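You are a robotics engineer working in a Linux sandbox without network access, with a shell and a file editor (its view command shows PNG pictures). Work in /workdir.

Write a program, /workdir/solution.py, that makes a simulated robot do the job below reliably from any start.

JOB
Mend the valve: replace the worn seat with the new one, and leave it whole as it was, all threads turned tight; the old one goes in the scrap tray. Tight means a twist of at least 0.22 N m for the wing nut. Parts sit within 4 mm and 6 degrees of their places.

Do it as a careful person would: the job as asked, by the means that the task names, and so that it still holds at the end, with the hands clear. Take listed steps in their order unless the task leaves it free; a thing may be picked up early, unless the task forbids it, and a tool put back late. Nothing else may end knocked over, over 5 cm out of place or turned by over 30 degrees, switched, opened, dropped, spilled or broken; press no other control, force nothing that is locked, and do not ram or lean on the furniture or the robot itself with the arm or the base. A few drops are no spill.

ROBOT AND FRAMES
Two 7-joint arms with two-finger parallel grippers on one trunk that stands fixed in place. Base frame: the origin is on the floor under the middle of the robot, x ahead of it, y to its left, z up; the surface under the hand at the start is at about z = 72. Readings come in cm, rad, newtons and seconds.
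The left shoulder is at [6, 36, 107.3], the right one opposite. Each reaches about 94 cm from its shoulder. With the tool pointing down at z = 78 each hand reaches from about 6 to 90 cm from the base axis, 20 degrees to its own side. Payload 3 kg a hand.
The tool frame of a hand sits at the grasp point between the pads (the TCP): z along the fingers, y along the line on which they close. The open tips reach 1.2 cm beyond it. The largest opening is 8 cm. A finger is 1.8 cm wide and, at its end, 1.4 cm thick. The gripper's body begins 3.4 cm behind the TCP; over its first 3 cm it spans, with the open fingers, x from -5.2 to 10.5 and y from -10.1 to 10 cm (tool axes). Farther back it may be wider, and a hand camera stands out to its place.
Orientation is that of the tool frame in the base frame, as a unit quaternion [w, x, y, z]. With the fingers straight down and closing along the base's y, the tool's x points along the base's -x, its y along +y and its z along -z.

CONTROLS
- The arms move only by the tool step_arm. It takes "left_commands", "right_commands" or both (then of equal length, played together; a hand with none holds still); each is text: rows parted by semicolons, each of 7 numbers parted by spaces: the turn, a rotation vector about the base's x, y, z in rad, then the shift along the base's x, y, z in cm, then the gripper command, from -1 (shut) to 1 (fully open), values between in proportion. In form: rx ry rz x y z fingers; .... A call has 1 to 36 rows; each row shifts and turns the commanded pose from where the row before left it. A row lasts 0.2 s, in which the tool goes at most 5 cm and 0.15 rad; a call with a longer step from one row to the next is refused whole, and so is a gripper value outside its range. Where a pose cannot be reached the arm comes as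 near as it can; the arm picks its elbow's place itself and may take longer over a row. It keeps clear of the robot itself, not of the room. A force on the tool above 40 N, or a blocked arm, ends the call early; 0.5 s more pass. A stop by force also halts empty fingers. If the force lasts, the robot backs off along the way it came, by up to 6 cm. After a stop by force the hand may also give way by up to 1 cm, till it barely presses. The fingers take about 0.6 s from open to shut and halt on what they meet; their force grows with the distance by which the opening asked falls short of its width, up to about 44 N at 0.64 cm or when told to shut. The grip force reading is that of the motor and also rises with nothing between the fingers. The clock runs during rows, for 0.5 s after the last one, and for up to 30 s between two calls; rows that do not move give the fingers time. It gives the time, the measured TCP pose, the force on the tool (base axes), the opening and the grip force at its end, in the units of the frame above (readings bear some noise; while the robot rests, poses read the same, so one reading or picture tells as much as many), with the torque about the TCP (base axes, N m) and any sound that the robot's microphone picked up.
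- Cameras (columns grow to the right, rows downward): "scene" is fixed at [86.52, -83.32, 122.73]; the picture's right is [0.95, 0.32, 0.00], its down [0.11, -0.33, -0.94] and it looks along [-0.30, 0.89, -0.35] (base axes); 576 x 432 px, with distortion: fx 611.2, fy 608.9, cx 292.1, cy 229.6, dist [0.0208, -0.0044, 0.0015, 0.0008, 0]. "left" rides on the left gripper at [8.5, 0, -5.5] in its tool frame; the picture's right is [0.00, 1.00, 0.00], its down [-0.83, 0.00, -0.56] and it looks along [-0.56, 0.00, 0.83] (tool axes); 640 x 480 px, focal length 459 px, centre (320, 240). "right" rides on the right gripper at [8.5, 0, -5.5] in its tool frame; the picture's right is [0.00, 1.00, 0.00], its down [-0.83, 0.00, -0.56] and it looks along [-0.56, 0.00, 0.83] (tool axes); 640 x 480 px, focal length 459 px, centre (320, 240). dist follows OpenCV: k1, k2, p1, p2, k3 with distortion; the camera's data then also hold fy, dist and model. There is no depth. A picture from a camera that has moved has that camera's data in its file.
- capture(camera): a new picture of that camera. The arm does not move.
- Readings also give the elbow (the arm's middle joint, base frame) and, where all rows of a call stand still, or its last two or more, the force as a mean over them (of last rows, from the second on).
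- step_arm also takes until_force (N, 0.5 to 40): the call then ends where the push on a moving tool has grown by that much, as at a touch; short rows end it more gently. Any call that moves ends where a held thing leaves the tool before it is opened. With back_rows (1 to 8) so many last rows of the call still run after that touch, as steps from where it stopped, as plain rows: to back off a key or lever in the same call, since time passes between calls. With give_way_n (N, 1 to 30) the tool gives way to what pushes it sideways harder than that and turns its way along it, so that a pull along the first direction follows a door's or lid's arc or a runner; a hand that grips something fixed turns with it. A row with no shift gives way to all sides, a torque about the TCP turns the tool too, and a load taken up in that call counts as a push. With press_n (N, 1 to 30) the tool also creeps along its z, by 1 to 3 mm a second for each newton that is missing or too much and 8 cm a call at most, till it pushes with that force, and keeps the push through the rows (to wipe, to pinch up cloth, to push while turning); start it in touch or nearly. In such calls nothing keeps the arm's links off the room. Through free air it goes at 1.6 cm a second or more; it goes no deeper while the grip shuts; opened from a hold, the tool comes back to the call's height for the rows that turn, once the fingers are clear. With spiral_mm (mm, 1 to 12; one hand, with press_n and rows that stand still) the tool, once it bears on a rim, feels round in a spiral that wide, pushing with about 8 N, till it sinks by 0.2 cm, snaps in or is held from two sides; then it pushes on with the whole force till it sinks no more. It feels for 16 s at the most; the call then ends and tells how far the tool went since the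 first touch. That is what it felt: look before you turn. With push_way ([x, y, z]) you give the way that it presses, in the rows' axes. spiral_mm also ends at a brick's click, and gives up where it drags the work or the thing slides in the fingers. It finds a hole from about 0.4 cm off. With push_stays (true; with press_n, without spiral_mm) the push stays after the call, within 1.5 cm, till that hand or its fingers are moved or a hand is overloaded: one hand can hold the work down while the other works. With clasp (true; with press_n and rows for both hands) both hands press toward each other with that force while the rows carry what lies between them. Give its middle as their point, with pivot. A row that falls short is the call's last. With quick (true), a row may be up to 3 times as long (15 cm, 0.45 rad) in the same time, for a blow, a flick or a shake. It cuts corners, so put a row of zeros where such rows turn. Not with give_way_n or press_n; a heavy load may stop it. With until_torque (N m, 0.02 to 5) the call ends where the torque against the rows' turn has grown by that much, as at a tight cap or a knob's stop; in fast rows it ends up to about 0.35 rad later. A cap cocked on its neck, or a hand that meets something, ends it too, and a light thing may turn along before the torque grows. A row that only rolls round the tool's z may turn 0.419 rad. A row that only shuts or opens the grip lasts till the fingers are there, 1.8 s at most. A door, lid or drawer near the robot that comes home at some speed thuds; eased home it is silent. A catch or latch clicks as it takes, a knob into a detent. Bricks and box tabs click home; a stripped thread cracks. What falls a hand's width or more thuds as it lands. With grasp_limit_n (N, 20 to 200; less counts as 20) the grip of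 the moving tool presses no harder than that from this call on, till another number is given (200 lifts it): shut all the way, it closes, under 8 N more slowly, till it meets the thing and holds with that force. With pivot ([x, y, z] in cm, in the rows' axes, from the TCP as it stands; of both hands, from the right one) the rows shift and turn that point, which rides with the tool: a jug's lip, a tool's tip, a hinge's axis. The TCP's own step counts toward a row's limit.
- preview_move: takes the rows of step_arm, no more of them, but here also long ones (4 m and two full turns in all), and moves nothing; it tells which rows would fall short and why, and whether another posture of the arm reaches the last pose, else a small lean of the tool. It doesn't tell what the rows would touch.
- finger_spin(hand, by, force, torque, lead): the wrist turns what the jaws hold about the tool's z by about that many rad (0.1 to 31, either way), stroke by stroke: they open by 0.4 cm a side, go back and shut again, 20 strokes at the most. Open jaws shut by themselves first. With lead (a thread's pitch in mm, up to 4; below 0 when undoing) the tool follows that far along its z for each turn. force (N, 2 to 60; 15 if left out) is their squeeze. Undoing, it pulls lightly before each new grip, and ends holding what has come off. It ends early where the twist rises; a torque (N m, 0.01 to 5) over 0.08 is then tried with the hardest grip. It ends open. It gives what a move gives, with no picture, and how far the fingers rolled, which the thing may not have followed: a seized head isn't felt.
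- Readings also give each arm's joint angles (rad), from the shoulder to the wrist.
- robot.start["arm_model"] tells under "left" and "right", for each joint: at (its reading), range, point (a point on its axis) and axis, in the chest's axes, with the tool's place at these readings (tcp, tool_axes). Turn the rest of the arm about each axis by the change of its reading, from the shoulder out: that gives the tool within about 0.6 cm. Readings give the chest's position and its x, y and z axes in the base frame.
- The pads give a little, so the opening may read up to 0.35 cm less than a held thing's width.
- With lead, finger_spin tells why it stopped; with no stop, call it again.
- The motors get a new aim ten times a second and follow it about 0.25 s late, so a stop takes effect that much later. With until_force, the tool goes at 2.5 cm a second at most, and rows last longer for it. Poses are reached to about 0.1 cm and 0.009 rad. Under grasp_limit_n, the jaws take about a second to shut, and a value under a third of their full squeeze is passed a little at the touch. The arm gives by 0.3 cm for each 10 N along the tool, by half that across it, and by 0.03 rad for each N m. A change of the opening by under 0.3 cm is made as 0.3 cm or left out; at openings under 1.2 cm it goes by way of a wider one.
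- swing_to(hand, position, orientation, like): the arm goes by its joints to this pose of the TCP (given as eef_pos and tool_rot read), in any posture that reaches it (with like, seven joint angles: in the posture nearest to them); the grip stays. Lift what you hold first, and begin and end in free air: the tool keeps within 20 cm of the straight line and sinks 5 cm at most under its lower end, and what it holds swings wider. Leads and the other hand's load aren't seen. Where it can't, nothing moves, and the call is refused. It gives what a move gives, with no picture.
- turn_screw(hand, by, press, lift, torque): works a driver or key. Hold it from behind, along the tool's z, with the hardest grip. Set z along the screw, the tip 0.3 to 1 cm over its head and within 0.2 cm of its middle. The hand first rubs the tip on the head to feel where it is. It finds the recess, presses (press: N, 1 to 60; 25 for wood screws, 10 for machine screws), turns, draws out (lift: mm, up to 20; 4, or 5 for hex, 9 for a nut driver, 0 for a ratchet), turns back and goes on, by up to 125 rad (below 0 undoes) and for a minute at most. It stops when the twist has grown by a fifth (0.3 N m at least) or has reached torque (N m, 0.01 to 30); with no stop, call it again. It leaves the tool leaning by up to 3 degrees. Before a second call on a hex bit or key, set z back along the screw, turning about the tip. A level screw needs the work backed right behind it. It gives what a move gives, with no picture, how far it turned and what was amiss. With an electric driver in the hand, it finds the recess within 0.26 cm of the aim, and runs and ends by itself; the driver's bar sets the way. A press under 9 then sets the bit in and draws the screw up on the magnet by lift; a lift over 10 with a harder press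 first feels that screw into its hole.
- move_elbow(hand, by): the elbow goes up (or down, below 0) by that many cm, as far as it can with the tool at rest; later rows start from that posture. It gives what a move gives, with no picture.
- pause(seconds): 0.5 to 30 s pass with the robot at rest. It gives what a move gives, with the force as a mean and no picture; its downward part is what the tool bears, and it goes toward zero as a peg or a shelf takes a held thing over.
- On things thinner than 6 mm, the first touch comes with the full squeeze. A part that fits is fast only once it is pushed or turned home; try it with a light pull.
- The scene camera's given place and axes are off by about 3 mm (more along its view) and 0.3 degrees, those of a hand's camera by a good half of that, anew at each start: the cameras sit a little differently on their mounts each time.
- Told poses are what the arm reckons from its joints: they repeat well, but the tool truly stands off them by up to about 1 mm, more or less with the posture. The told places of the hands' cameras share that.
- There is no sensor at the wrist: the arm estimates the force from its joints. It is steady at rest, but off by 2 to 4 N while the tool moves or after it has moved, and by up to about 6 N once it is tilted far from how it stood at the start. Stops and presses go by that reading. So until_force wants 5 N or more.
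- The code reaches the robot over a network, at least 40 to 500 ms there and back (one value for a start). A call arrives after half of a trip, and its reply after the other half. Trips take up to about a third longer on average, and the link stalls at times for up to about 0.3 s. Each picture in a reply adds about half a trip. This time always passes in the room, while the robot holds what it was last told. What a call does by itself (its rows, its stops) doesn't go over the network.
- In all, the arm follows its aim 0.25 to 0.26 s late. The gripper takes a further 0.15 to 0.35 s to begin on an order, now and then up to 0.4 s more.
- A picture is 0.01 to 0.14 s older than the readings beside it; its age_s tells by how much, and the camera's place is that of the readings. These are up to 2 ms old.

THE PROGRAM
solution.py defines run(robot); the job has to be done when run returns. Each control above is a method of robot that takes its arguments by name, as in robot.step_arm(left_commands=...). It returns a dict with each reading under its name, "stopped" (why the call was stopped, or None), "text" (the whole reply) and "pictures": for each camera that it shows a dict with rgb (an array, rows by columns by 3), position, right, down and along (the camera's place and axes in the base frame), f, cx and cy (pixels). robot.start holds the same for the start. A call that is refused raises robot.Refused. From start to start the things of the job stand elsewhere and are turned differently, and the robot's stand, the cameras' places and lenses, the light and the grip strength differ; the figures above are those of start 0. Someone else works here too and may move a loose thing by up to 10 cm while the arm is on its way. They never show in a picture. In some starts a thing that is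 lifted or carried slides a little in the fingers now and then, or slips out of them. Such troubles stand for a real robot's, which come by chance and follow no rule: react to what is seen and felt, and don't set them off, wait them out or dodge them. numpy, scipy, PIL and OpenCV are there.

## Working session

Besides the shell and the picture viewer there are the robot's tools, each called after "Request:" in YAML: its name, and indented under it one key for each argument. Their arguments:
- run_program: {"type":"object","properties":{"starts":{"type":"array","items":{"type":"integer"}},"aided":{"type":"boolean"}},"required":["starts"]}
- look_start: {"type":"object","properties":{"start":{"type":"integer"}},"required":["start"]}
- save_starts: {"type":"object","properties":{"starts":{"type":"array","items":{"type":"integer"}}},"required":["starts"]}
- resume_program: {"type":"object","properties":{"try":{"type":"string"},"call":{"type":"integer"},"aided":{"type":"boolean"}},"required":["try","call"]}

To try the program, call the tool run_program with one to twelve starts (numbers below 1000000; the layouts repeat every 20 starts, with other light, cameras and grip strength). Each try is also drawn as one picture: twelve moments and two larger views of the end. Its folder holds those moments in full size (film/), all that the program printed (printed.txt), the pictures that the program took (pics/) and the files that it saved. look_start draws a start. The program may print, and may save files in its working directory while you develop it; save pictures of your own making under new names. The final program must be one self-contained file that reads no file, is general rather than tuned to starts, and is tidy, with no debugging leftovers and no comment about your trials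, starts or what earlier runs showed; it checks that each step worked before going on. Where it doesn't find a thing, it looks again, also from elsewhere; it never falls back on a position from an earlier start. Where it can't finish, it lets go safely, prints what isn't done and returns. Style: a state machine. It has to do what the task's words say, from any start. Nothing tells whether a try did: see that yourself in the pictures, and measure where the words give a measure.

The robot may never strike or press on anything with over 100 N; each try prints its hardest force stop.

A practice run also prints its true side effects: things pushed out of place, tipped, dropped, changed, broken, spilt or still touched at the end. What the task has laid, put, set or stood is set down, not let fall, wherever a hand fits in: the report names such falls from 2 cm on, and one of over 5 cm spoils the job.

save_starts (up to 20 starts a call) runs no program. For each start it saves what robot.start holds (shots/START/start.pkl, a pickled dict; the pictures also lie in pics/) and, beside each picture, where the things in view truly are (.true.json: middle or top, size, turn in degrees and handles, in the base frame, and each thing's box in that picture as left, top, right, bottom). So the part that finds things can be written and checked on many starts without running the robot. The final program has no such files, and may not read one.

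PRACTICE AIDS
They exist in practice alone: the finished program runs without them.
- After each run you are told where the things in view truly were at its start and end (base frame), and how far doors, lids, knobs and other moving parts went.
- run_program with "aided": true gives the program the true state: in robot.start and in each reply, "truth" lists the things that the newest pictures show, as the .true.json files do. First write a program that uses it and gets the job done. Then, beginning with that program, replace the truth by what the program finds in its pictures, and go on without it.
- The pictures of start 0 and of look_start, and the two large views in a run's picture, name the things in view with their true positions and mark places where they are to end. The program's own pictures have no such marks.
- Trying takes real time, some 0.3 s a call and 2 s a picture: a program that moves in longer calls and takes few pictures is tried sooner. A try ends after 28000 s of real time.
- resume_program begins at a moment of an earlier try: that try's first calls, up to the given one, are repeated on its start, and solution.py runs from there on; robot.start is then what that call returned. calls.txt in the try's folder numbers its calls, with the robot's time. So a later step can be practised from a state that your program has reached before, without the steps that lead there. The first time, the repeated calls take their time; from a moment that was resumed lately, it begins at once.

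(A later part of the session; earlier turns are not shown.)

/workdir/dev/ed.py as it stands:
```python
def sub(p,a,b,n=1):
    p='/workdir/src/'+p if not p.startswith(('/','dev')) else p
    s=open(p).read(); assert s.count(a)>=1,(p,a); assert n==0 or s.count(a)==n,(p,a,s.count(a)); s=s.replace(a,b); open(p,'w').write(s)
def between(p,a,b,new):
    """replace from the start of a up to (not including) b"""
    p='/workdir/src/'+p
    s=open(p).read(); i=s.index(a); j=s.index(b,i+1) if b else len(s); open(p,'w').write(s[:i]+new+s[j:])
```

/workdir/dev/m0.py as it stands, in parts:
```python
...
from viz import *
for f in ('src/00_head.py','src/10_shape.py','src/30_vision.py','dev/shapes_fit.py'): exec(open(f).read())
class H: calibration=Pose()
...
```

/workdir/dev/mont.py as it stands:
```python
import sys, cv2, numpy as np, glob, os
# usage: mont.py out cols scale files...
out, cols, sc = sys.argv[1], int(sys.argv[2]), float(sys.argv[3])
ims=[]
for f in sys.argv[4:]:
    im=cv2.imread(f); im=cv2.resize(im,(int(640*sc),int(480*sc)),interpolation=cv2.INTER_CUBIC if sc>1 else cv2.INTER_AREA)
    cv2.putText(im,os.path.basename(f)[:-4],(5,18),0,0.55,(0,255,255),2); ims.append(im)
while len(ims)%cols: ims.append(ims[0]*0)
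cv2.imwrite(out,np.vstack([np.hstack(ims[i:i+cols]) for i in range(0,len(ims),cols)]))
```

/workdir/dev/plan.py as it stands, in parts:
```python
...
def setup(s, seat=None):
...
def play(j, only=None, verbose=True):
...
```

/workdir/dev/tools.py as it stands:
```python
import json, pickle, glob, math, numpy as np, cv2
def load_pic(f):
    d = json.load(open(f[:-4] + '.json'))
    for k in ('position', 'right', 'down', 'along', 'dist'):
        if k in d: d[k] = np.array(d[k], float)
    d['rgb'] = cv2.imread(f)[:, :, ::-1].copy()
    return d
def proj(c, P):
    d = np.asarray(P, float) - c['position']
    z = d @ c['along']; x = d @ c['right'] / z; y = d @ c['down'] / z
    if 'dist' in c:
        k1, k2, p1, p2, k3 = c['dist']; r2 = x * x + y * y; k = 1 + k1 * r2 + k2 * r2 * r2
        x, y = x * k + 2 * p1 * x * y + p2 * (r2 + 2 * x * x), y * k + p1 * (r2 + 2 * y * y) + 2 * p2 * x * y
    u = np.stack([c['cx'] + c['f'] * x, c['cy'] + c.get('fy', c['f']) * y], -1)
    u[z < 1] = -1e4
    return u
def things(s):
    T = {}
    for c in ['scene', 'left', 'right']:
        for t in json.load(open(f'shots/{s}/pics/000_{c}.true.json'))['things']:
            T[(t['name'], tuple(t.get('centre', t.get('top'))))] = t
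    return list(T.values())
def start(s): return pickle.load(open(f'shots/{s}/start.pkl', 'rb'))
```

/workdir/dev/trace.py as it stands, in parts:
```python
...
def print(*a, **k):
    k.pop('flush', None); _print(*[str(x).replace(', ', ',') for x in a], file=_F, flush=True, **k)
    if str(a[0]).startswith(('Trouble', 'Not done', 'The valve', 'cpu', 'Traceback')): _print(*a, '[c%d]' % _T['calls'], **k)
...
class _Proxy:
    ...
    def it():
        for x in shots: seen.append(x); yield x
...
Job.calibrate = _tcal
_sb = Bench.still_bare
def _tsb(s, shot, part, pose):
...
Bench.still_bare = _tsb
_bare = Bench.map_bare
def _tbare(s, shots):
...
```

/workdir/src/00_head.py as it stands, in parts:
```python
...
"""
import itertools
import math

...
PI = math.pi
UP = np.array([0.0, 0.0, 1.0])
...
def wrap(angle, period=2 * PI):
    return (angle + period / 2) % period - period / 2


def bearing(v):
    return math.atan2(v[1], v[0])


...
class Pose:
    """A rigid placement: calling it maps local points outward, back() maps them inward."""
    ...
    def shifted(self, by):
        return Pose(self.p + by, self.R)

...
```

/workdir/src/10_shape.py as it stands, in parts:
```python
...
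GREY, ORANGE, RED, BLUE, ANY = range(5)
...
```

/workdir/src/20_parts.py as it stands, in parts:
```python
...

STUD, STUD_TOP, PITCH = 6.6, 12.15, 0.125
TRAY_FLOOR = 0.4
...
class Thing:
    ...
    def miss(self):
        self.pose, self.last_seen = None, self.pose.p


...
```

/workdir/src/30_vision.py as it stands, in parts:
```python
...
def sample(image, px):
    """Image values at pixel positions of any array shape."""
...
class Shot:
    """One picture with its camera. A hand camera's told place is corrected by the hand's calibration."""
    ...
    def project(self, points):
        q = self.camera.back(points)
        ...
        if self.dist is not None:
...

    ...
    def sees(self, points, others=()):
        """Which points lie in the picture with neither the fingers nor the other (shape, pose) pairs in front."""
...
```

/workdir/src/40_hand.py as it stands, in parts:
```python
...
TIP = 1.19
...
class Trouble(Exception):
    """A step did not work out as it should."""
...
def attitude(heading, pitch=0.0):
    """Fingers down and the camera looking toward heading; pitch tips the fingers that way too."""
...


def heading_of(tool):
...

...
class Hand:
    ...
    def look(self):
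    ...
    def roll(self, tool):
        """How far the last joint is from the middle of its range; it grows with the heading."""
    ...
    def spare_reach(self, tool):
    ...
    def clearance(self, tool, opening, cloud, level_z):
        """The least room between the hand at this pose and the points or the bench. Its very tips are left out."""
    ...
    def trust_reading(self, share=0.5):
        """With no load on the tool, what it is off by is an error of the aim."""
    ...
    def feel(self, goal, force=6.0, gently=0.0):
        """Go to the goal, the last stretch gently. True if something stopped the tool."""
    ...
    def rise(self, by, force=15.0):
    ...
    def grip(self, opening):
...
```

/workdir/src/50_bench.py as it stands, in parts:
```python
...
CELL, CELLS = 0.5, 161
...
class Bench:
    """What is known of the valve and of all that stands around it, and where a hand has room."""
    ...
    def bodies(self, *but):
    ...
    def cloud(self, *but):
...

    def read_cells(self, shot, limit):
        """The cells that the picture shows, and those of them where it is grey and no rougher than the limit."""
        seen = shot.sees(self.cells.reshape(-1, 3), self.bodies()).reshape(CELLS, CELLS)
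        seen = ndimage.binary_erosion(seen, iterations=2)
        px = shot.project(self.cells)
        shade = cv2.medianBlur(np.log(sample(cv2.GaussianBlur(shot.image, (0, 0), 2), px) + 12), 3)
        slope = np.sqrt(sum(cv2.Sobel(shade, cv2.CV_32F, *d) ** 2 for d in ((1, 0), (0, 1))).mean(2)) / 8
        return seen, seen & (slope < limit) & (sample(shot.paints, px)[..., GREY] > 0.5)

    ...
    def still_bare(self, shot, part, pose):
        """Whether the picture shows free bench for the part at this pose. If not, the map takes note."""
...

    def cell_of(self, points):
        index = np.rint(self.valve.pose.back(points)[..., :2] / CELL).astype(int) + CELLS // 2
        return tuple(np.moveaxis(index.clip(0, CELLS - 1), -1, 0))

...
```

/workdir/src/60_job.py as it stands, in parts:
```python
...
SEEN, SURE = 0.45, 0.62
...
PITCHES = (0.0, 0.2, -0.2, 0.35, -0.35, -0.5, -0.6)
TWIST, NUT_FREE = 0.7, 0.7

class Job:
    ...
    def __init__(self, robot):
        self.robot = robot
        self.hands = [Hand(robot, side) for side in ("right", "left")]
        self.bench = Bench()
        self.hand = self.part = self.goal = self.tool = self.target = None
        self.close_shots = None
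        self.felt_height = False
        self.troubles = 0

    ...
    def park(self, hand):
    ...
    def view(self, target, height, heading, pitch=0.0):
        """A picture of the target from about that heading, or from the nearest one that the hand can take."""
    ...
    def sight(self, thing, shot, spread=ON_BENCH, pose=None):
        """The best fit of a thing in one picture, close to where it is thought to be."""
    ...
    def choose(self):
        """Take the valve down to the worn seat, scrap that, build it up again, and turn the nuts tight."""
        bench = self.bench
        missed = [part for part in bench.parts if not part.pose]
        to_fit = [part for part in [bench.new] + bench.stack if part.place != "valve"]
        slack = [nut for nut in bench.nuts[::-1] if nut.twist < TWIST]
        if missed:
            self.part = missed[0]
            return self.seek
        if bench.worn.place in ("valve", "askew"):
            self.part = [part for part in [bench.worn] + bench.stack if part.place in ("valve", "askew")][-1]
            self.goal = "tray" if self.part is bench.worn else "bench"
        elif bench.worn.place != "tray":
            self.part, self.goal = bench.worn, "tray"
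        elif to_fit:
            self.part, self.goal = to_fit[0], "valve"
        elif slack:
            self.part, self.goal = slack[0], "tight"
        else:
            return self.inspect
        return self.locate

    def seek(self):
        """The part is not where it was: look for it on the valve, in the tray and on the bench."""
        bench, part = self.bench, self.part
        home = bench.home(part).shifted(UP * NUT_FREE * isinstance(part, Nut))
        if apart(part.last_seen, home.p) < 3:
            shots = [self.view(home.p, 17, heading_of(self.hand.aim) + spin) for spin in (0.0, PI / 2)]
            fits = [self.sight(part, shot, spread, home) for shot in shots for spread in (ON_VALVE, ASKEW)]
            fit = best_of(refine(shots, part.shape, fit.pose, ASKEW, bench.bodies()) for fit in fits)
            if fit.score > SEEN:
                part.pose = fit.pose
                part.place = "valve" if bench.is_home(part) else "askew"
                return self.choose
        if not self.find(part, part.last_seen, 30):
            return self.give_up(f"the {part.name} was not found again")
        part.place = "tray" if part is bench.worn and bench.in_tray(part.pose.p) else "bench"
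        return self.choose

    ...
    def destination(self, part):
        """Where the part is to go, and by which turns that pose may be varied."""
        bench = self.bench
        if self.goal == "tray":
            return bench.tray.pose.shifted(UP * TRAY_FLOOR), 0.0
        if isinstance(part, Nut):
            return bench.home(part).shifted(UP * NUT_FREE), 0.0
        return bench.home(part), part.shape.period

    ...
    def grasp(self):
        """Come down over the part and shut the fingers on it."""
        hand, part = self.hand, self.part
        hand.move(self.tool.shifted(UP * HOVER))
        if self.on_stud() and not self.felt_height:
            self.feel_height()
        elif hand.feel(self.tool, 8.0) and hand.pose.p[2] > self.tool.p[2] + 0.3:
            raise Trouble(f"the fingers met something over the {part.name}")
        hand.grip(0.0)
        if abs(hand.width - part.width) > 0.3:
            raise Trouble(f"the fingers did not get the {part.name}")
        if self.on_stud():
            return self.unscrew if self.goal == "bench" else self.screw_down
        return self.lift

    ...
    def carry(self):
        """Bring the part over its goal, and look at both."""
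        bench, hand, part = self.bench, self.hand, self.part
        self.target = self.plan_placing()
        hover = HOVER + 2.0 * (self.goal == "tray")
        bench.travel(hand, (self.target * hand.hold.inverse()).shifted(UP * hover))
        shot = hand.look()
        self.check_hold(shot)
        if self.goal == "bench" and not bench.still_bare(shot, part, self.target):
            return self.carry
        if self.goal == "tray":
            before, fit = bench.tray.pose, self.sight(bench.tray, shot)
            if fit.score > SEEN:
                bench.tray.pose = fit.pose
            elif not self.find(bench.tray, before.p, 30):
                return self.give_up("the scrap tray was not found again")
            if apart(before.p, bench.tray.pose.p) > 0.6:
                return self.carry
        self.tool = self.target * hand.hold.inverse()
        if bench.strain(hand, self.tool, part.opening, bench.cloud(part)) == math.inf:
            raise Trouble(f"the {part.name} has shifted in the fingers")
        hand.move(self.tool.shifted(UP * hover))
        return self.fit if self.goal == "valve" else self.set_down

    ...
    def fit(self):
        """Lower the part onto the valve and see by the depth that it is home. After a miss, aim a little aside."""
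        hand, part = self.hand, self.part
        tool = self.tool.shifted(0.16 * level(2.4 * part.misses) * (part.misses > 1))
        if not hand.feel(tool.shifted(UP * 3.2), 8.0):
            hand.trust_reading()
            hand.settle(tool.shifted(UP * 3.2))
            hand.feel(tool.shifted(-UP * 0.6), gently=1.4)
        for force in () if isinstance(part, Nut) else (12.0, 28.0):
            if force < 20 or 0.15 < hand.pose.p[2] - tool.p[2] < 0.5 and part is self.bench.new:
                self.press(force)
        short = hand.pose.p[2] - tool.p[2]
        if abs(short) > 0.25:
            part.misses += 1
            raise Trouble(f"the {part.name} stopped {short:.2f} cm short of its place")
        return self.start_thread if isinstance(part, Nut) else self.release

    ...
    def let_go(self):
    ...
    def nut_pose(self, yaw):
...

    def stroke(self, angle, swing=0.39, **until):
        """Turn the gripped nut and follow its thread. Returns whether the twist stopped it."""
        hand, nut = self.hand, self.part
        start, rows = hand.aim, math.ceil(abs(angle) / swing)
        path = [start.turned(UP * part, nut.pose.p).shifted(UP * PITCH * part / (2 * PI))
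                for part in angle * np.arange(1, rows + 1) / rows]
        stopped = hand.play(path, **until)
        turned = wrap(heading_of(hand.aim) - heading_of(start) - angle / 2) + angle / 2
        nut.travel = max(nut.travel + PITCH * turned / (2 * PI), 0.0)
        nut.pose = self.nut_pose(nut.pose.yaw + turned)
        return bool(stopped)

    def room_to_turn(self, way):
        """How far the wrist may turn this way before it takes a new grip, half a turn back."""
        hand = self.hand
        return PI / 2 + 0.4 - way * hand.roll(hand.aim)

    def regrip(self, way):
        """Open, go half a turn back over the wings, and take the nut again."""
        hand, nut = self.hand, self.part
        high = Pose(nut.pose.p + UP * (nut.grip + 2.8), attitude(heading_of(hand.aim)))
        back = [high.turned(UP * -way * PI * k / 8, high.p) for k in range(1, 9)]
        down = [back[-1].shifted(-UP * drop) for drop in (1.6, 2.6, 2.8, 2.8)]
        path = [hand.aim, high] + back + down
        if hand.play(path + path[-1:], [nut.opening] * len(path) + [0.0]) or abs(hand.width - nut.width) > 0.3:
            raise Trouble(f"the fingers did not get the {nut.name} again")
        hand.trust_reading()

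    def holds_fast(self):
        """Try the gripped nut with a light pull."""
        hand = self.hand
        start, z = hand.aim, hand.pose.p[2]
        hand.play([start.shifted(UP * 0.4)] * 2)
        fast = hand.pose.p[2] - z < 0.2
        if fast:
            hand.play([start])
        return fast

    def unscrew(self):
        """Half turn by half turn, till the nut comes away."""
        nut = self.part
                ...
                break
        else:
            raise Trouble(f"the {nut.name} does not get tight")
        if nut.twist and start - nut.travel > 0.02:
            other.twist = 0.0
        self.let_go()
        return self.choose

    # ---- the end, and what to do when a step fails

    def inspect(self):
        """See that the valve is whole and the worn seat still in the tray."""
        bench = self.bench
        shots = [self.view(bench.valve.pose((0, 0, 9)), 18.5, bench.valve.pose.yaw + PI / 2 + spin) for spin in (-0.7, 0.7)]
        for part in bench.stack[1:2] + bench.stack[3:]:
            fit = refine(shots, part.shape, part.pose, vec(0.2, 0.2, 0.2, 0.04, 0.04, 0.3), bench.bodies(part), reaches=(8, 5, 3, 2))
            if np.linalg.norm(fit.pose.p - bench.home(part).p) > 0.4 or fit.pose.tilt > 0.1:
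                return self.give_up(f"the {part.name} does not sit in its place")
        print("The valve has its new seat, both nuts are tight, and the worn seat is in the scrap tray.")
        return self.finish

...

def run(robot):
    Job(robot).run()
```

Request:
resume_program:
  try: "013_start0"
  call: 280
  aided: true

```text
start 0: the program ran to its end; ended at 704 s after 81 calls; force stops 0; side effects: cv nut0 is still touched; picture: runs/014_start0/film.png
truly, at the start (base frame, cm): new seat middle [56.4, -5.6, 72.8], turned -79.0 degrees; valve barrel middle [67.1, -14.8, 79.0], turned -45.0 degrees; stem guide middle [67.1, -14.8, 82.0], turned -45.0 degrees; outlet cover middle [67.1, -14.8, 84.9], turned -45.0 degrees; wing nut middle [62.4, -10.1, 84.3], turned -45.0 degrees; wing nut middle [71.8, -19.4, 84.3], turned -45.0 degrees; scrap top [51.5, 7.0, 72.4], turned -64.0 degrees; scrap tray middle [51.5, 7.0, 73.2], turned -64.0 degrees
truly, at the end (base frame, cm): new seat middle [67.2, -14.8, 77.3], turned -92.0 degrees; valve barrel middle [67.1, -14.8, 79.0], turned -44.0 degrees; stem guide middle [67.2, -14.8, 82.0], turned -46.0 degrees; outlet cover middle [67.1, -14.8, 84.9], turned -45.0 degrees; wing nut middle [62.4, -10.1, 85.1], turned 94.0 degrees; wing nut middle [57.2, -25.7, 73.2], turned 3.0 degrees; worn seat middle [51.7, 7.1, 73.2], turned -65.0 degrees; scrap top [51.5, 7.0, 72.4], turned -64.0 degrees; scrap tray middle [51.5, 7.0, 73.2], turned -64.0 degrees; leaflet middle [86.6, 2.4, 85.3], turned -47.0 degrees
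Trouble: the first wing nut stopped 0.26 cm short of its place. [c11]
trial 0 start roll 2.15 [([62.4, -10.1, 85.1], -153.0, 0), ([57.2, -25.7, 73.2], 3.0, 0)]
  fast after 0.4 roll 1.75 z 85.31 [([62.4, -10.1, 85.1], -169.0, 0), ([57.2, -25.7, 73.2], 3.0, 0)]
  free after back 0.4 roll 2.15 [([62.5, -10.1, 85.1], -146.0, 0), ([57.2, -25.7, 73.2], 3.0, 0)]
trial 1 start roll 0.31 [([62.5, -10.1, 85.1], 109.0, 0), ([57.2, -25.7, 73.2], 3.0, 0)]
  fast after 0.4 roll -0.09 z 85.36 [([62.4, -10.1, 85.1], 86.0, 0), ([57.2, -25.7, 73.2], 3.0, 0)]
  free after back 0.4 roll 0.30 [([62.4, -10.1, 85.1], 113.0, 0), ([57.2, -25.7, 73.2], 3.0, 0)]
trial 2 start roll -0.89 [([62.4, -10.1, 85.1], 43.0, 0), ([57.2, -25.7, 73.2], 3.0, 0)]
  fast after 0.4 roll -1.29 z 85.39 [([62.4, -10.1, 85.1], 20.0, 0), ([57.2, -25.7, 73.2], 3.0, 0)]
  free after back 0.8 roll -0.48 [([62.5, -10.1, 85.1], 66.0, 0), ([57.2, -25.7, 73.2], 3.0, 0)]
trial 3 start roll 2.38 [([62.4, -10.1, 85.1], -130.0, 0), ([57.2, -25.7, 73.2], 3.0, 0)]
  fast after 0.4 roll 1.98 z 85.44 [([62.4, -10.1, 85.1], -152.0, 0), ([57.2, -25.7, 73.2], 3.0, 0)]
  free after back 0.4 roll 2.38 [([62.5, -10.1, 85.1], -130.0, 0), ([57.2, -25.7, 73.2], 3.0, 0)]
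cpu 3 s, clock 704, calls 81, troubles 1 [c81]
```

```bash
cd /workdir && head -24 runs/013_start9/trace.txt | cut -c1-160; tail -42 runs/013_start9/trace.txt | grep -v '^==\|Trouble' | cut -c1-160; cp runs/013_start9/bare.jpg tmp/m.jpg
```

```text
== c0 t0 find_valve  
    search c0 1 shots 0.67 [63.36,41.24,72.0] yaw-0 tilt0.0
      c1 t2 r n1  p[40.49,6.65,110.9] err[-0.01,0.01,0.0] roll-1.68 w7.99 F[0,0,0] M0.00
      c2 t4 r n10  p[39.99,-35.95,110.83] err[-0.0,0.05,-0.07] roll-0.79 w7.99 F[-1,4,-1] M-0.10
== c2 t4 survey  
      c3 t8 l n15  p[74.27,22.81,103.57] err[-0.01,0.07,0.0] roll2.53 w7.99 F[0,0,1] M0.00
      c5 t10 l n7  p[74.4,41.67,103.54] err[0.04,-0.07,-0.03] roll2.26 w7.99 F[0,-1,0] M0.07
      c7 t13 l n9  p[48.31,41.98,103.43] err[-0.05,0.13,-0.14] roll2.19 w7.99 F[0,0,0] M0.14
      c9 t15 l n7  p[47.7,22.85,103.61] err[0.02,-0.05,0.04] roll2.45 w7.99 F[0,0,0] M0.06
    search c10 1 shots 0.66 [62.94,41.94,72.0] yaw-0 tilt0.0
    search c10 4 shots 0.93 [45.62,29.6,71.94] yaw146 tilt0.0
    search c10 2 shots 0.65 [53.23,49.34,71.93] yaw-0 tilt0.0
    leaflet [59.02,59.84,71.96] yaw-3 tilt0.0
== c10 t15 measure  
      c11 t21 l n9  p[62.63,40.24,92.98] err[0.05,0.03,0.04] roll2.08 w7.99 F[0,0,0] M0.04
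      c13 t24 l n15  p[61.57,43.04,92.98] err[0.04,-0.1,0.04] roll-0.02 w7.99 F[0,0,0] M0.02
      c15 t28 l n15  p[64.5,42.85,92.98] err[-0.12,0.13,0.04] roll-2.06 w7.99 F[-1,1,0] M0.11
    calibrate 0.85 [62.91,41.94,71.92] yaw-0 tilt0.0 cal [0.02,-0.0,-0.02] [0.0029,-0.0015,-0.0008]
== c16 t28 choose  
== c16 t28 locate second wing nut bench
      c17 t30 l n3  p[69.45,41.99,91.42] err[-0.06,0.05,-0.05] roll-2.45 w3.06 F[0,0,0] M0.12
    sight c18 second wing nut 0.63 [69.52,41.96,83.0] yaw0 tilt0.0 d[0.01,0.02,-0.02] [([56.3,42.0,84.3],0.0,0),([69.5,42.0,84.3],0.0,0)]
== c18 t30 grasp second wing nut bench
      c19 t31 l n1  p[69.47,41.96,91.53] err[-0.04,0.02,0.06] roll-2.44 w3.06 F[0,-1,-1] M-0.07
      c130 t309 l n7 f20 p[81.34,24.38,97.5] err[-0.04,-0.08,0.1] roll-1.15 w3.49 F[-2,1,-2] M-0.03
      c131 t311 l n7 f20 p[81.32,24.44,100.43] err[-0.06,-0.02,0.03] roll-1.15 w3.49 F[1,0,-2] M0.01
      c132 t313 l n7 f20 p[81.34,24.46,103.51] err[-0.04,-0.0,0.11] roll-1.15 w3.49 F[-1,0,-3] M-0.08
      c133 t315 l n7 f20 p[81.34,24.43,106.46] err[-0.04,-0.03,0.06] roll-1.15 w3.49 F[0,0,-2] M0.05
      c134 t317 l n7 f20 p[81.31,24.43,109.5] err[-0.07,-0.03,0.1] roll-1.15 w3.49 F[-1,1,-2] M-0.06
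      ! 135 ['left hand out of reach,approached as far as the arm can: row 6 (row 6: the arm is stretched; short by 0.5 cm and 0.0 rad)']
      c135 t319 l n7 f20 p[81.11,24.46,111.52] err[-0.27,-0.0,-0.88] roll-1.15 w3.49 F[-1,0,-2] M-0.01
      ! 136 ['left hand out of reach,approached as far as the arm can: row 2 (row 2: the arm is stretched; short by 0.5 cm and 0.0 rad)']
      c136 t320 l n7 f20 p[80.99,24.44,111.96] err[-0.39,-0.02,-3.44] roll-1.15 w3.49 F[0,-1,-2] M0.03
      ! 137 ['left hand out of reach,approached as far as the arm can: row 2 (row 2: the arm is stretched; short by 0.5 cm and 0.0 rad)']
      c137 t321 l n7 f20 p[80.99,24.47,112.47] err[-0.39,0.01,-5.93] roll-1.15 w3.49 F[0,-2,-2] M0.05
Not done: too many steps failed.
      c138 t322 l n1  p[80.98,24.45,112.4] err[-0.4,-0.01,-6.0] roll-1.15 w3.49 F[0,-1,-2] M0.11
cpu 9 s,clock 322,calls 138,troubles 14
```

View /workdir/tmp/m.jpg

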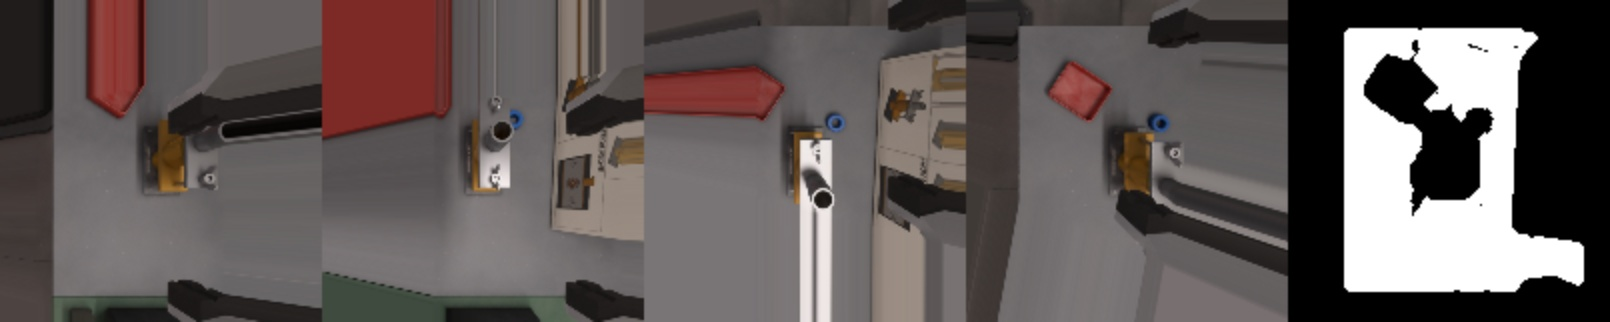

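```bash
cd /workdir && grep -n 'bare\|hold c\|carry' runs/013_start9/trace.txt | cut -c1-150 | head -30; grep -h 'bare' runs/013_start0/trace.txt runs/013_start15/trace.txt; ls runs/013_start9/ov* | tr '\n' ' '; cd runs/013_start9; python3 ../../dev/mont.py ../../tmp/m.jpg 3 0.55 $(ls ov* | sed -n '6,11p')
```

```text
66:== c57 t131 carry second wing nut bench
68:    hold c59 second wing nut 0.64 [-0.02,-0.1,1.45] d[-0.04,-0.09,-0.11] rot[0.4,0.1,0.5] [([56.3,42.0,84.3],0.0,0),([63.6,24.4,80.4],51.0,0)]
69:    bare: seen 142 of 142,rough 6
70:== c59 t135 carry second wing nut bench
72:    hold c61 second wing nut 0.63 [0.03,-0.09,1.5] d[0.05,0.01,0.04] rot[0.0,1.7,0.1] [([56.3,42.0,84.3],0.0,0),([81.5,41.0,80.2],31.0,1)]
73:    bare: seen 146 of 146,rough 0
127:== c107 t259 carry first wing nut bench
129:    hold c109 first wing nut 0.60 [0.02,-0.09,1.52] d[-0.02,-0.08,-0.07] rot[-0.1,1.0,-21.4] [([72.6,24.4,80.4],75.0,1),([81.4,41.0,73.2],31.0,0)]
130:    bare: seen 141 of 141,rough 11
131:== c109 t263 carry first wing nut bench
133:    hold c111 first wing nut 0.63 [0.1,-0.13,1.43] d[0.07,-0.04,-0.09] rot[-0.2,-0.1,1.1] [([42.5,47.0,80.2],65.0,1),([81.4,41.0,73.2],31.0,0)]
134:    bare: seen 142 of 142,rough 0
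153:== c123 t291 carry cover bench
155:    hold c125 cover 0.83 [-0.1,0.04,3.42] d[-0.1,0.02,-0.07] rot[0.1,-0.8,0.0] [([81.3,24.3,81.5],150.0,1)]
156:    bare: seen 467 of 730,rough 30
157:== c125 t298 carry cover bench
161:== c126 t301 carry cover bench
165:== c127 t303 carry cover bench
169:== c128 t305 carry cover bench
173:== c129 t307 carry cover bench
177:== c130 t309 carry cover bench
181:== c131 t311 carry cover bench
185:== c132 t313 carry cover bench
189:== c133 t315 carry cover bench
193:== c134 t317 carry cover bench
198:== c135 t319 carry cover bench
203:== c136 t320 carry cover bench
208:== c137 t321 carry cover bench
    bare: seen 145 of 145,rough 0
    bare: seen 139 of 139,rough 0
    bare: seen 458 of 793,rough 0
    bare: seen 248 of 281,rough 0
    bare: seen 178 of 273,rough 0
    bare: seen 162 of 164,rough 0
    bare: seen 134 of 134,rough 0
    bare: seen 136 of 136,rough 0
    bare: seen 417 of 754,rough 6
    bare: seen 417 of 754,rough 0
    bare: seen 242 of 280,rough 0
    bare: seen 177 of 279,rough 3
    bare: seen 165 of 167,rough 0
    bare: seen 159 of 208,rough 0
runs/013_start9/ov001_c0.jpg runs/013_start9/ov002_c10.jpg runs/013_start9/ov003_c10.jpg runs/013_start9/ov004_c10.jpg runs/013_start9/ov005_c18.jpg runs/013_start9/ov006_c59.jpg runs/013_start9/ov007_c61.jpg runs/013_start9/ov008_c67.jpg runs/013_start9/ov009_c69.jpg runs/013_start9/ov010_c109.jpg runs/013_start9/ov011_c111.jpg runs/013_start9/ov012_c117.jpg runs/013_start9/ov013_c119.jpg runs/013_start9/ov014_c125.jpg 
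```

View /workdir/tmp/m.jpg

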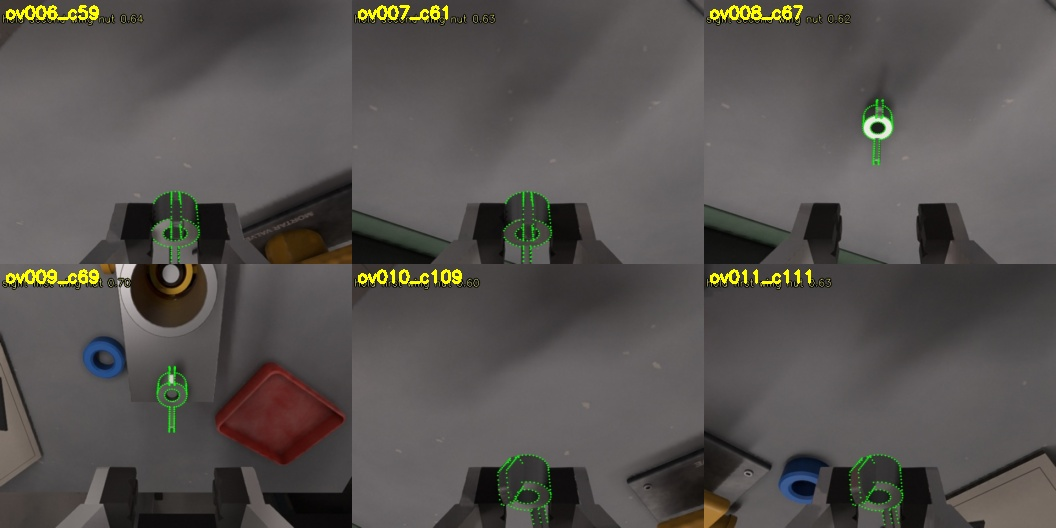

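```bash
cd /workdir && cat > tmp/l7.py <<'E'
import sys; sys.argv=['x']; exec(open('dev/plan.py').read().split("if __name__")[0])
j=setup(7); b=j.bench
for p in b.stack+[b.worn]: p.pose=None
part=b.new; cloud=b.cloud(part)
for hand in j.hands:
    br=bearing(part.pose.p-hand.shoulder); print(hand.side,'span %.1f length %.1f offset %.1f'%(hand.span,hand.length,hand.offset))
    for pitch in (0.3,0.4,-0.35,-0.45,-0.5,-0.6,-0.7,-0.8,-1.0):
        point = part.pose((0, 0, part.grip)) + UP * max(TIP * math.cos(pitch) + abs(math.sin(pitch)) - TIP, 0)
        row=[]
        for d in (-0.7,-0.5,-0.3,-0.15,0,0.15,0.3,0.5,0.7):
            t=Pose(point,attitude(br+d+(PI if pitch<0 else 0),pitch))
            row.append('%4.1f/%4.1f%s'%(hand.spare_reach(t),min(hand.clearance(t.shifted(UP*r),part.opening,cloud,72) for r in (0,2,5)),'R' if abs(hand.roll(t))>2.56 else ' '))
        print('%5.2f'%pitch,' '.join(row))
E
python3 tmp/l7.py
```

```text
right span 71.9 length 20.7 offset 8.8
 0.30 -2.6/ 0.0  -2.1/ 0.0  -1.7/ 0.0  -1.5/ 0.0  -1.5/ 0.0  -1.5/ 0.0  -1.7/ 0.0  -2.1/ 0.0  -2.6/ 0.0 
 0.40 -1.6/ 0.0  -0.9/-0.1  -0.5/-0.2  -0.3/-0.1  -0.2/ 0.0  -0.3/ 0.0  -0.5/ 0.0  -0.9/ 0.0  -1.6/ 0.0 
-0.35 -2.1/ 0.0  -1.5/ 0.0  -1.0/ 0.3  -0.9/ 0.0  -0.8/ 0.6  -0.9/ 0.6  -1.0/ 0.5R -1.5/ 0.7R -2.1/ 1.4R
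-0.45 -1.2/-0.2  -0.4/-0.6   0.0/-0.8   0.2/-0.7   0.3/-0.4   0.2/ 0.0R  0.0/ 0.0R -0.4/ 0.6R -1.2/ 1.1R
-0.50 -0.8/-0.7  -0.0/-1.1   0.5/-1.1   0.7/-1.0   0.8/-0.8   0.7/-0.4R  0.5/ 0.0R -0.0/ 0.5R -0.8/ 0.5R
-0.60 -0.1/-1.3   0.7/-1.4   1.2/-1.2   1.4/-1.0   1.5/-0.9   1.4/-0.8R  1.2/-0.3R  0.7/ 0.0R -0.1/ 0.0R
-0.70  0.4/-1.6   1.3/-1.0   1.7/-0.2   1.9/-0.1   1.9/-0.2   1.9/-0.6R  1.7/-0.6R  1.3/ 0.0R  0.4/ 0.0R
-0.80  0.8/-1.5   1.6/-0.2   2.0/ 0.0   2.1/ 0.0   2.1/ 0.0   2.1/-0.0R  2.0/-0.6R  1.6/ 0.0R  0.8/ 0.0R
-1.00  1.1/-1.2   1.9/-0.5   2.0/-0.5   1.7/-0.7   1.4/-0.9   1.7/-0.5R  2.0/-0.6R  1.9/-0.5R  1.1/-0.5 
left span 71.9 length 20.7 offset 8.8
 0.30 -4.0/ 0.0  -3.4/ 0.0  -3.0/ 0.0  -2.9/ 0.0  -2.8/ 0.0  -2.9/ 0.0  -3.0/ 0.0  -3.4/ 0.0  -4.0/ 0.0 
 0.40 -3.0/ 0.0  -2.3/ 0.0  -1.8/ 0.0  -1.6/ 0.0  -1.6/ 0.0  -1.6/ 0.0  -1.8/-0.0  -2.3/-0.2  -3.0/-0.2 
-0.35 -3.5/ 0.0R -2.8/ 0.0R -2.4/ 0.0R -2.2/ 0.0  -2.2/ 0.0  -2.2/ 0.0  -2.4/ 0.0  -2.8/ 0.0  -3.5/ 0.0 
-0.45 -2.6/ 0.0R -1.8/ 0.0R -1.3/ 0.0R -1.1/ 0.0  -1.0/ 0.0  -1.1/-0.1  -1.3/-0.3  -1.8/-0.5  -2.6/-0.6 
-0.50 -2.2/ 0.0R -1.4/ 0.0R -0.8/ 0.0R -0.6/ 0.0R -0.6/ 0.0  -0.6/-0.1  -0.8/-0.4  -1.4/-0.7  -2.2/-0.9 
-0.60 -1.5/ 0.0R -0.6/ 0.0R -0.1/ 0.0R  0.1/ 0.0R  0.2/ 0.0   0.1/ 0.0  -0.1/ 0.0  -0.6/-0.3  -1.5/-0.9 
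-0.70 -0.9/ 0.0R -0.1/ 0.0R  0.4/ 0.0R  0.6/ 0.0R  0.6/ 0.0   0.6/ 0.0   0.4/ 0.0  -0.1/ 0.0  -0.9/-0.5 
-0.80 -0.6/ 0.0R  0.3/ 0.0R  0.7/ 0.0R  0.8/ 0.0R  0.8/ 0.0   0.8/ 0.0   0.7/ 0.0   0.3/ 0.0  -0.6/ 0.0 
-1.00 -0.2/-0.5   0.6/-1.9R  0.7/-3.1R  0.4/-3.7R  0.2/-2.3   0.4/-2.4   0.7/-2.4   0.6/-1.1  -0.2/-0.5 
```

View /workdir/runs/011_start7/film.png

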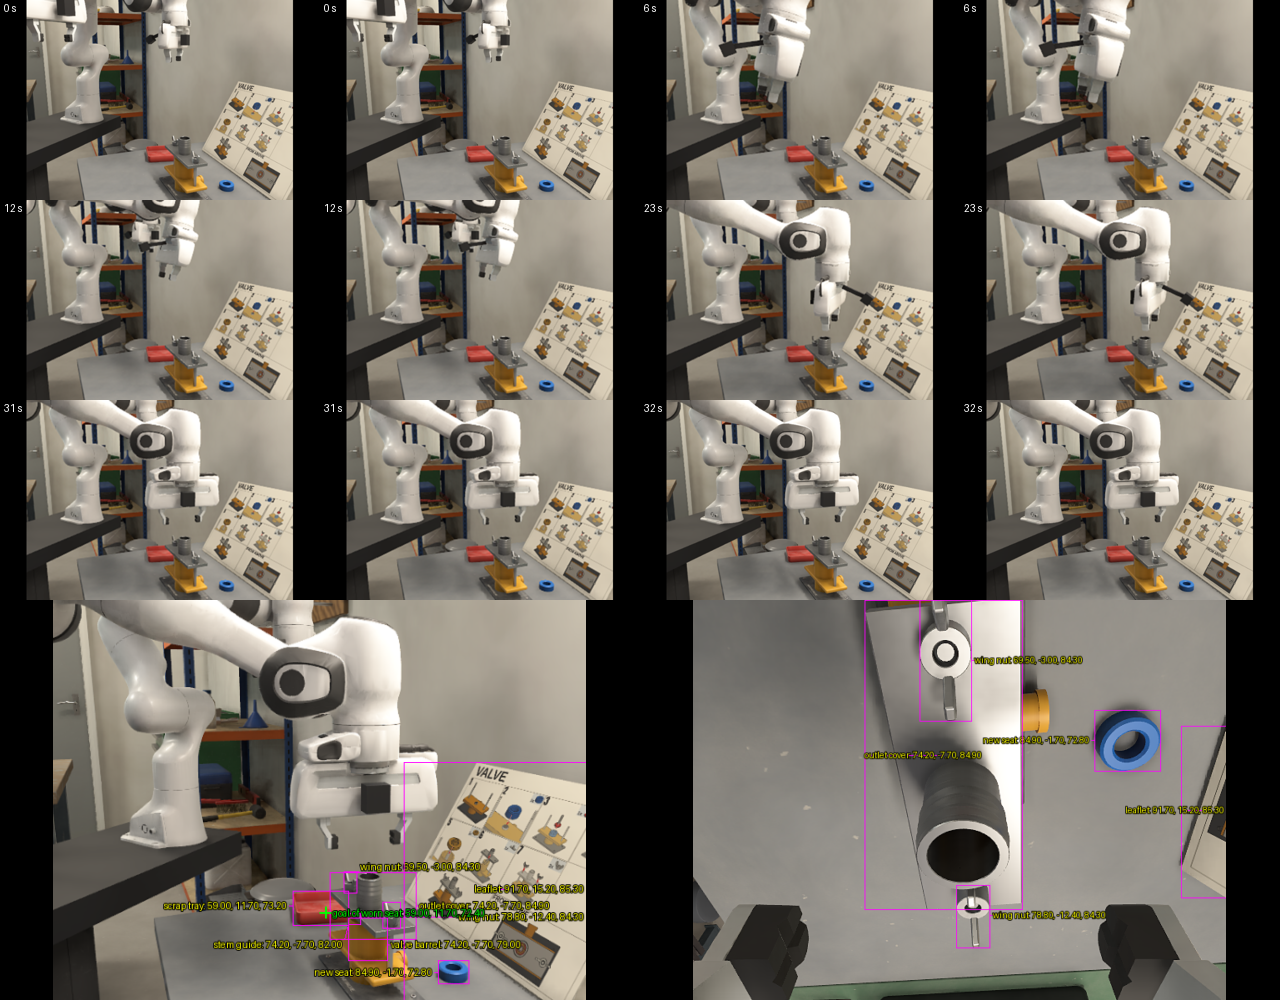

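```bash
cd /workdir && python3 - <<'E'
import sys; sys.path.insert(0,'/workdir/dev')
from ed import *
J='60_job.py'
between('50_bench.py','    def read_cells','    def cell_of','''    def cells_in(self, shot):
        """Which cells the picture shows, which of all look grey in it, and their pixels."""
        seen = shot.sees(self.cells.reshape(-1, 3), self.bodies()).reshape(CELLS, CELLS)
        px = shot.project(self.cells)
        return ndimage.binary_erosion(seen, iterations=2), sample(shot.paints, px)[..., GREY] > 0.5, px

    def map_bare(self, shots):
        """Mark the cells that show as plain bench, with no edge between them and the valve."""
        steps = (np.arange(CELLS) - CELLS // 2) * CELL
        self.cells = self.valve.pose(np.dstack([*np.meshgrid(steps, steps, indexing="ij"), np.zeros((CELLS, CELLS))]))
        plain, marked = np.zeros((2, CELLS, CELLS), bool)
        for shot in shots:
            seen, grey, px = self.cells_in(shot)
            shade = cv2.medianBlur(np.log(sample(cv2.GaussianBlur(shot.image, (0, 0), 2), px) + 12), 3)
            slope = np.sqrt(sum(cv2.Sobel(shade, cv2.CV_32F, *d) ** 2 for d in ((1, 0), (0, 1))).mean(2)) / 8
            even = grey & (slope < 0.03)
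            plain |= seen & even
            marked |= seen & ~even
        labels, _ = ndimage.label(ndimage.binary_erosion(plain & ~marked, iterations=2))
        beside = labels[np.linalg.norm(self.cells - self.valve.pose.p, axis=2) < 13]
        self.bare = ndimage.binary_dilation(np.isin(labels, beside[beside > 0]), iterations=2)

    def clutter(self, shot, part, pose):
        """The cells under and round the part at this pose where the picture shows colour or sharp edges."""
        seen, grey, px = self.cells_in(shot)
        sharp = sample(cv2.dilate(shot.tensor[..., 2], np.ones((9, 9))), px) > max(0.045, 2 * shot.faint) ** 2
        under = np.zeros_like(self.bare)
        under[self.cell_of(pose(part.shape.skin))] = True
        return ndimage.binary_dilation(under, iterations=4) & self.bare & seen & (sharp | ~grey)

''')
sub(J,'''        if self.goal == "bench" and not bench.still_bare(shot, part, self.target):
            return self.carry
''','''        if self.goal == "bench":
            clutter = bench.clutter(shot, part, self.target)
            if clutter.sum() > 7:
                bench.bare &= ~ndimage.binary_dilation(clutter, iterations=4)
                return self.carry
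''')
between('/workdir/dev/trace.py'[9:] if 0 else '../dev/trace.py','_sb = Bench.still_bare','_bare = Bench.map_bare','''_cl = Bench.clutter
def _tcl(s, *a):
    r = _cl(s, *a); print('    clutter', r.sum()); return r
Bench.clutter = _tcl
''')
sub(J,"TWIST, NUT_FREE = 0.7, 0.7","TWIST = 0.65")
sub('20_parts.py',"STUD, STUD_TOP, PITCH = 6.6, 12.15, 0.125","STUD, STUD_TOP = 6.6, 12.15\nPITCH, THREAD = 0.125, 0.8")
sub(J,"NUT_FREE * isinstance","THREAD * isinstance")
sub(J,"shifted(UP * NUT_FREE)","shifted(UP * THREAD)")
sub(J,"        if abs(short) > 0.25:","        if abs(short) > (0.4 if isinstance(part, Nut) else 0.28):")
between(J,'    def stroke(self','    # ---- the end','''    def stroke(self, angle, swing=0.39, **until):
        """Turn the gripped nut and follow its thread. Returns whether the twist stopped it."""
        hand, nut = self.hand, self.part
        start, rows = hand.aim, math.ceil(abs(angle) / swing)
        path = [start.turned(UP * part, nut.pose.p).shifted(UP * PITCH * part / (2 * PI))
                for part in angle * np.arange(1, rows + 1) / rows]
        stopped = hand.play(path, **until)
        turned = wrap(heading_of(hand.aim) - heading_of(start) - angle / 2) + angle / 2
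        nut.travel = max(nut.travel + PITCH * turned / (2 * PI), 0.0)
        nut.pose = self.nut_pose(nut.pose.yaw + turned)
        return bool(stopped)

    def room_to_turn(self, way):
        """How far the wrist may turn this way before it takes a new grip, half a turn back."""
        hand = self.hand
        return PI / 2 + 0.4 - way * hand.roll(hand.aim)

    def regrip(self, way):
        """Open, go half a turn back over the wings, and take the nut again."""
        hand, nut = self.hand, self.part
        high = Pose(nut.pose.p + UP * (nut.grip + 2.8), attitude(heading_of(hand.aim)))
        back = [high.turned(UP * -way * PI * k / 8, high.p) for k in range(1, 9)]
        down = [back[-1].shifted(-UP * drop) for drop in (1.6, 2.6, 2.8, 2.8)]
        path = [hand.aim, high] + back + down
        if hand.play(path + path[-1:], [nut.opening] * len(path) + [0.0]) or abs(hand.width - nut.width) > 0.3:
            raise Trouble(f"the fingers did not get the {nut.name} again")
        hand.trust_reading()

    def holds_fast(self):
        """Try the gripped nut with a light pull. If it gives, the hand stays up with it."""
        hand = self.hand
        start, z = hand.aim, hand.pose.p[2]
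        hand.play([start.shifted(UP * 0.45)] * 2)
        fast = hand.pose.p[2] - z < 0.2
        if fast:
            hand.play([start])
        return fast

    def unscrew(self):
        """Half turn by half turn, till the nut comes away."""
        hand, nut = self.hand, self.part
        nut.twist = 0.0
        for _ in range(24):
            room = self.room_to_turn(1)
            if room > 0.1 and self.stroke(room):
                raise Trouble(f"the {nut.name} would not turn")
            z = hand.pose.p[2]
            if nut.travel > 0.6 * THREAD and not self.holds_fast():
                nut.pose = nut.pose.shifted(UP * (hand.pose.p[2] - z))
                return self.lift
            self.regrip(1)
        raise Trouble(f"the {nut.name} does not come off")

    def start_thread(self):
        """Press the nut lightly on its stud and turn it till the thread has taken."""
        hand, nut = self.hand, self.part
        hand.play([hand.aim.shifted(-UP * 0.15)])
        while self.room_to_turn(-1) > 1.0:
            nut.travel = THREAD
            stopped = self.stroke(-1.0, 0.14, until_torque=0.45)
            if not stopped and self.holds_fast():
                hand.part, nut.place = None, "valve"
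                nut.pose = self.nut_pose(nut.pose.yaw)
                return self.run_down
            if stopped:
                self.stroke(1.0, 0.14)
                break
            hand.feel(hand.aim.shifted(-UP * 1.0), gently=1.0)
            hand.play([hand.aim.shifted(-UP * 0.15)])
        nut.misses += 1
        raise Trouble(f"the thread of the {nut.name} does not take")

    def turn_down(self, most, swing, **until):
        """One stroke toward tight, with a new grip first if the wrist has run out."""
        if self.room_to_turn(-1) < 0.1:
            self.regrip(-1)
        return self.stroke(-min(most, self.room_to_turn(-1)), swing, **until)

    def run_down(self):
        """Run the nut down to a hair over the cover: one nut that pressed alone would tip it."""
        nut = self.part
        while nut.travel > 0.05:
            if self.turn_down((nut.travel - 0.04) * 2 * PI / PITCH, 0.39, until_torque=0.45):
                break
        if all(other.place == "valve" for other in self.bench.nuts):
            return self.tighten
        self.let_go()
        return self.choose

    def tighten(self):
        """Turn ever more slowly as the twist rises, till it is well over what counts as tight."""
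        bench, hand, nut = self.bench, self.hand, self.part
        stops, turned = int(nut.twist < 0), 0.0
        for _ in range(40):
            yaw = nut.pose.yaw
            if stops == 0:
                stops += self.turn_down(PI, 0.12, until_torque=0.35)
            elif stops == 1:
                stops += self.turn_down(1.4, 0.04, until_torque=TWIST)
            else:
                self.turn_down(0.04, 0.04)
            turned += abs(wrap(nut.pose.yaw - yaw))
            if hand.twist > TWIST:
                break
        else:
            raise Trouble(f"the {nut.name} does not get tight")
        for other in bench.nuts:
            if other.twist and turned > 2.0:
                other.twist = -1.0
        nut.twist = hand.twist
        self.let_go()
        return self.choose

''')
sub(J,'self.unscrew if self.goal == "bench" else self.screw_down','self.unscrew if self.goal == "bench" else self.run_down')
between(J,'        print("The valve has its new seat','def run(robot)','''        worn = bench.worn
        shot = self.view(worn.pose.p, 22, bearing(worn.pose.p - self.hand.shoulder), -0.25)
        if self.sight(worn, shot).score < SEEN:
            worn.miss()
            raise Trouble("the worn seat does not show in the tray")
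        return self.finish

    def finish(self):
        """Draw the hand clear and say how things stand."""
        bench = self.bench
        undone = [f"the {part.name} is not in its place" for part in [bench.new] + bench.stack if part.place != "valve"]
        undone += [f"the {nut.name} is not tight" for nut in bench.nuts if nut.place == "valve" and nut.twist < TWIST]
        undone += ["the worn seat is not in the scrap tray"] * (bench.worn.place != "tray")
        if self.failure:
            print(f"Not done: {'; '.join([self.failure] + undone)}.")
        else:
            print("The valve has its new seat, both nuts are tight, and the worn seat is in the scrap tray.")
        if self.hand:
            with contextlib.suppress(Trouble, self.robot.Refused):
                self.park(self.hand)

    def take_stock(self, trouble):
        """After a failed step: get clear, and take the work up again from a fresh look."""
        print(f"Trouble: {trouble}.")
        self.troubles += 1
        if isinstance(trouble, Lost):
            self.part.miss()
            self.hand.part = None
        if self.failure:
            return self.put_down if self.hand and self.hand.part else self.finish
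        if self.troubles > MOST_TROUBLES:
            return self.give_up("too many steps failed")
        if self.part is None:
            return self.find_valve
        return self.draw_back if isinstance(trouble, Lost) else self.back_off

    def draw_back(self):
        """The part has fallen and may stand round the fingers, so they rise before they open."""
        self.hand.rise(4.0)
        self.hand.grip(8.0)
        return self.choose

    def back_off(self):
        hand = self.hand
        if hand.part:
            hand.rise(3.0, 20.0)
            return self.carry
        self.let_go()
        return self.choose

    def give_up(self, reason):
        """Set down what the hand holds, and end."""
        self.failure, self.goal = reason, "bench"
        return self.back_off if self.part else self.finish

    def put_down(self):
        """The last resort: lower the part where it is, and let go once something bears it."""
        hand, part = self.hand, self.part
        hand.part, part.place = None, "bench"
        hand.feel(hand.aim.shifted(UP * (self.bench.level - part.pose.p[2] - 0.5)))
        self.let_go()
        return self.finish


''')
sub(J,'''        if missed:
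            self.part = missed[0]''','''        if self.failure:
            return self.finish
        if missed:
            self.part = missed[0]''')
sub(J,"        self.close_shots = None\n","        self.close_shots = self.failure = None\n")
sub(J,"TWIST = 0.65","TWIST = 0.65\nMOST_TROUBLES = 14")
sub('00_head.py',"import itertools\n","import contextlib\nimport itertools\n")
E
./build.sh && python3 - <<'E'
import sys, glob, pickle; sys.path.insert(0,'/workdir/dev')
from tools import *
exec(''.join(open(f).read() for f in sorted(glob.glob('/workdir/src/*.py'))))
# how sharp is bare bench against a nut on it, in the hover pictures so far
import os
for run in ('013_start0','013_start9','013_start15'):
    fs=sorted(glob.glob('runs/%s/pics/*_%s.png'%(run,'left' if run.endswith('t9') else 'right')))
    out=[]
    for f in fs[8:16]:
        s=Shot(load_pic(f)); g=np.sqrt(cv2.dilate(s.tensor[...,2],np.ones((9,9))))[120:290:12,240:400:12]
        out.append('%.3f:%d'%(s.faint,(g>max(0.045,2*s.faint)).sum()))
    print(run,out)
E
```

```text
1745 solution.py
013_start0 ['0.012:57', '0.012:2', '0.012:35', '0.012:90', '0.012:0', '0.012:36', '0.012:90', '0.012:27']
013_start9 ['0.012:105', '0.012:1', '0.012:1', '0.012:34', '0.012:66', '0.012:0', '0.012:0', '0.012:37']
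013_start15 ['0.012:68', '0.012:2', '0.012:30', '0.012:96', '0.012:1', '0.012:31', '0.012:86', '0.012:22']
```

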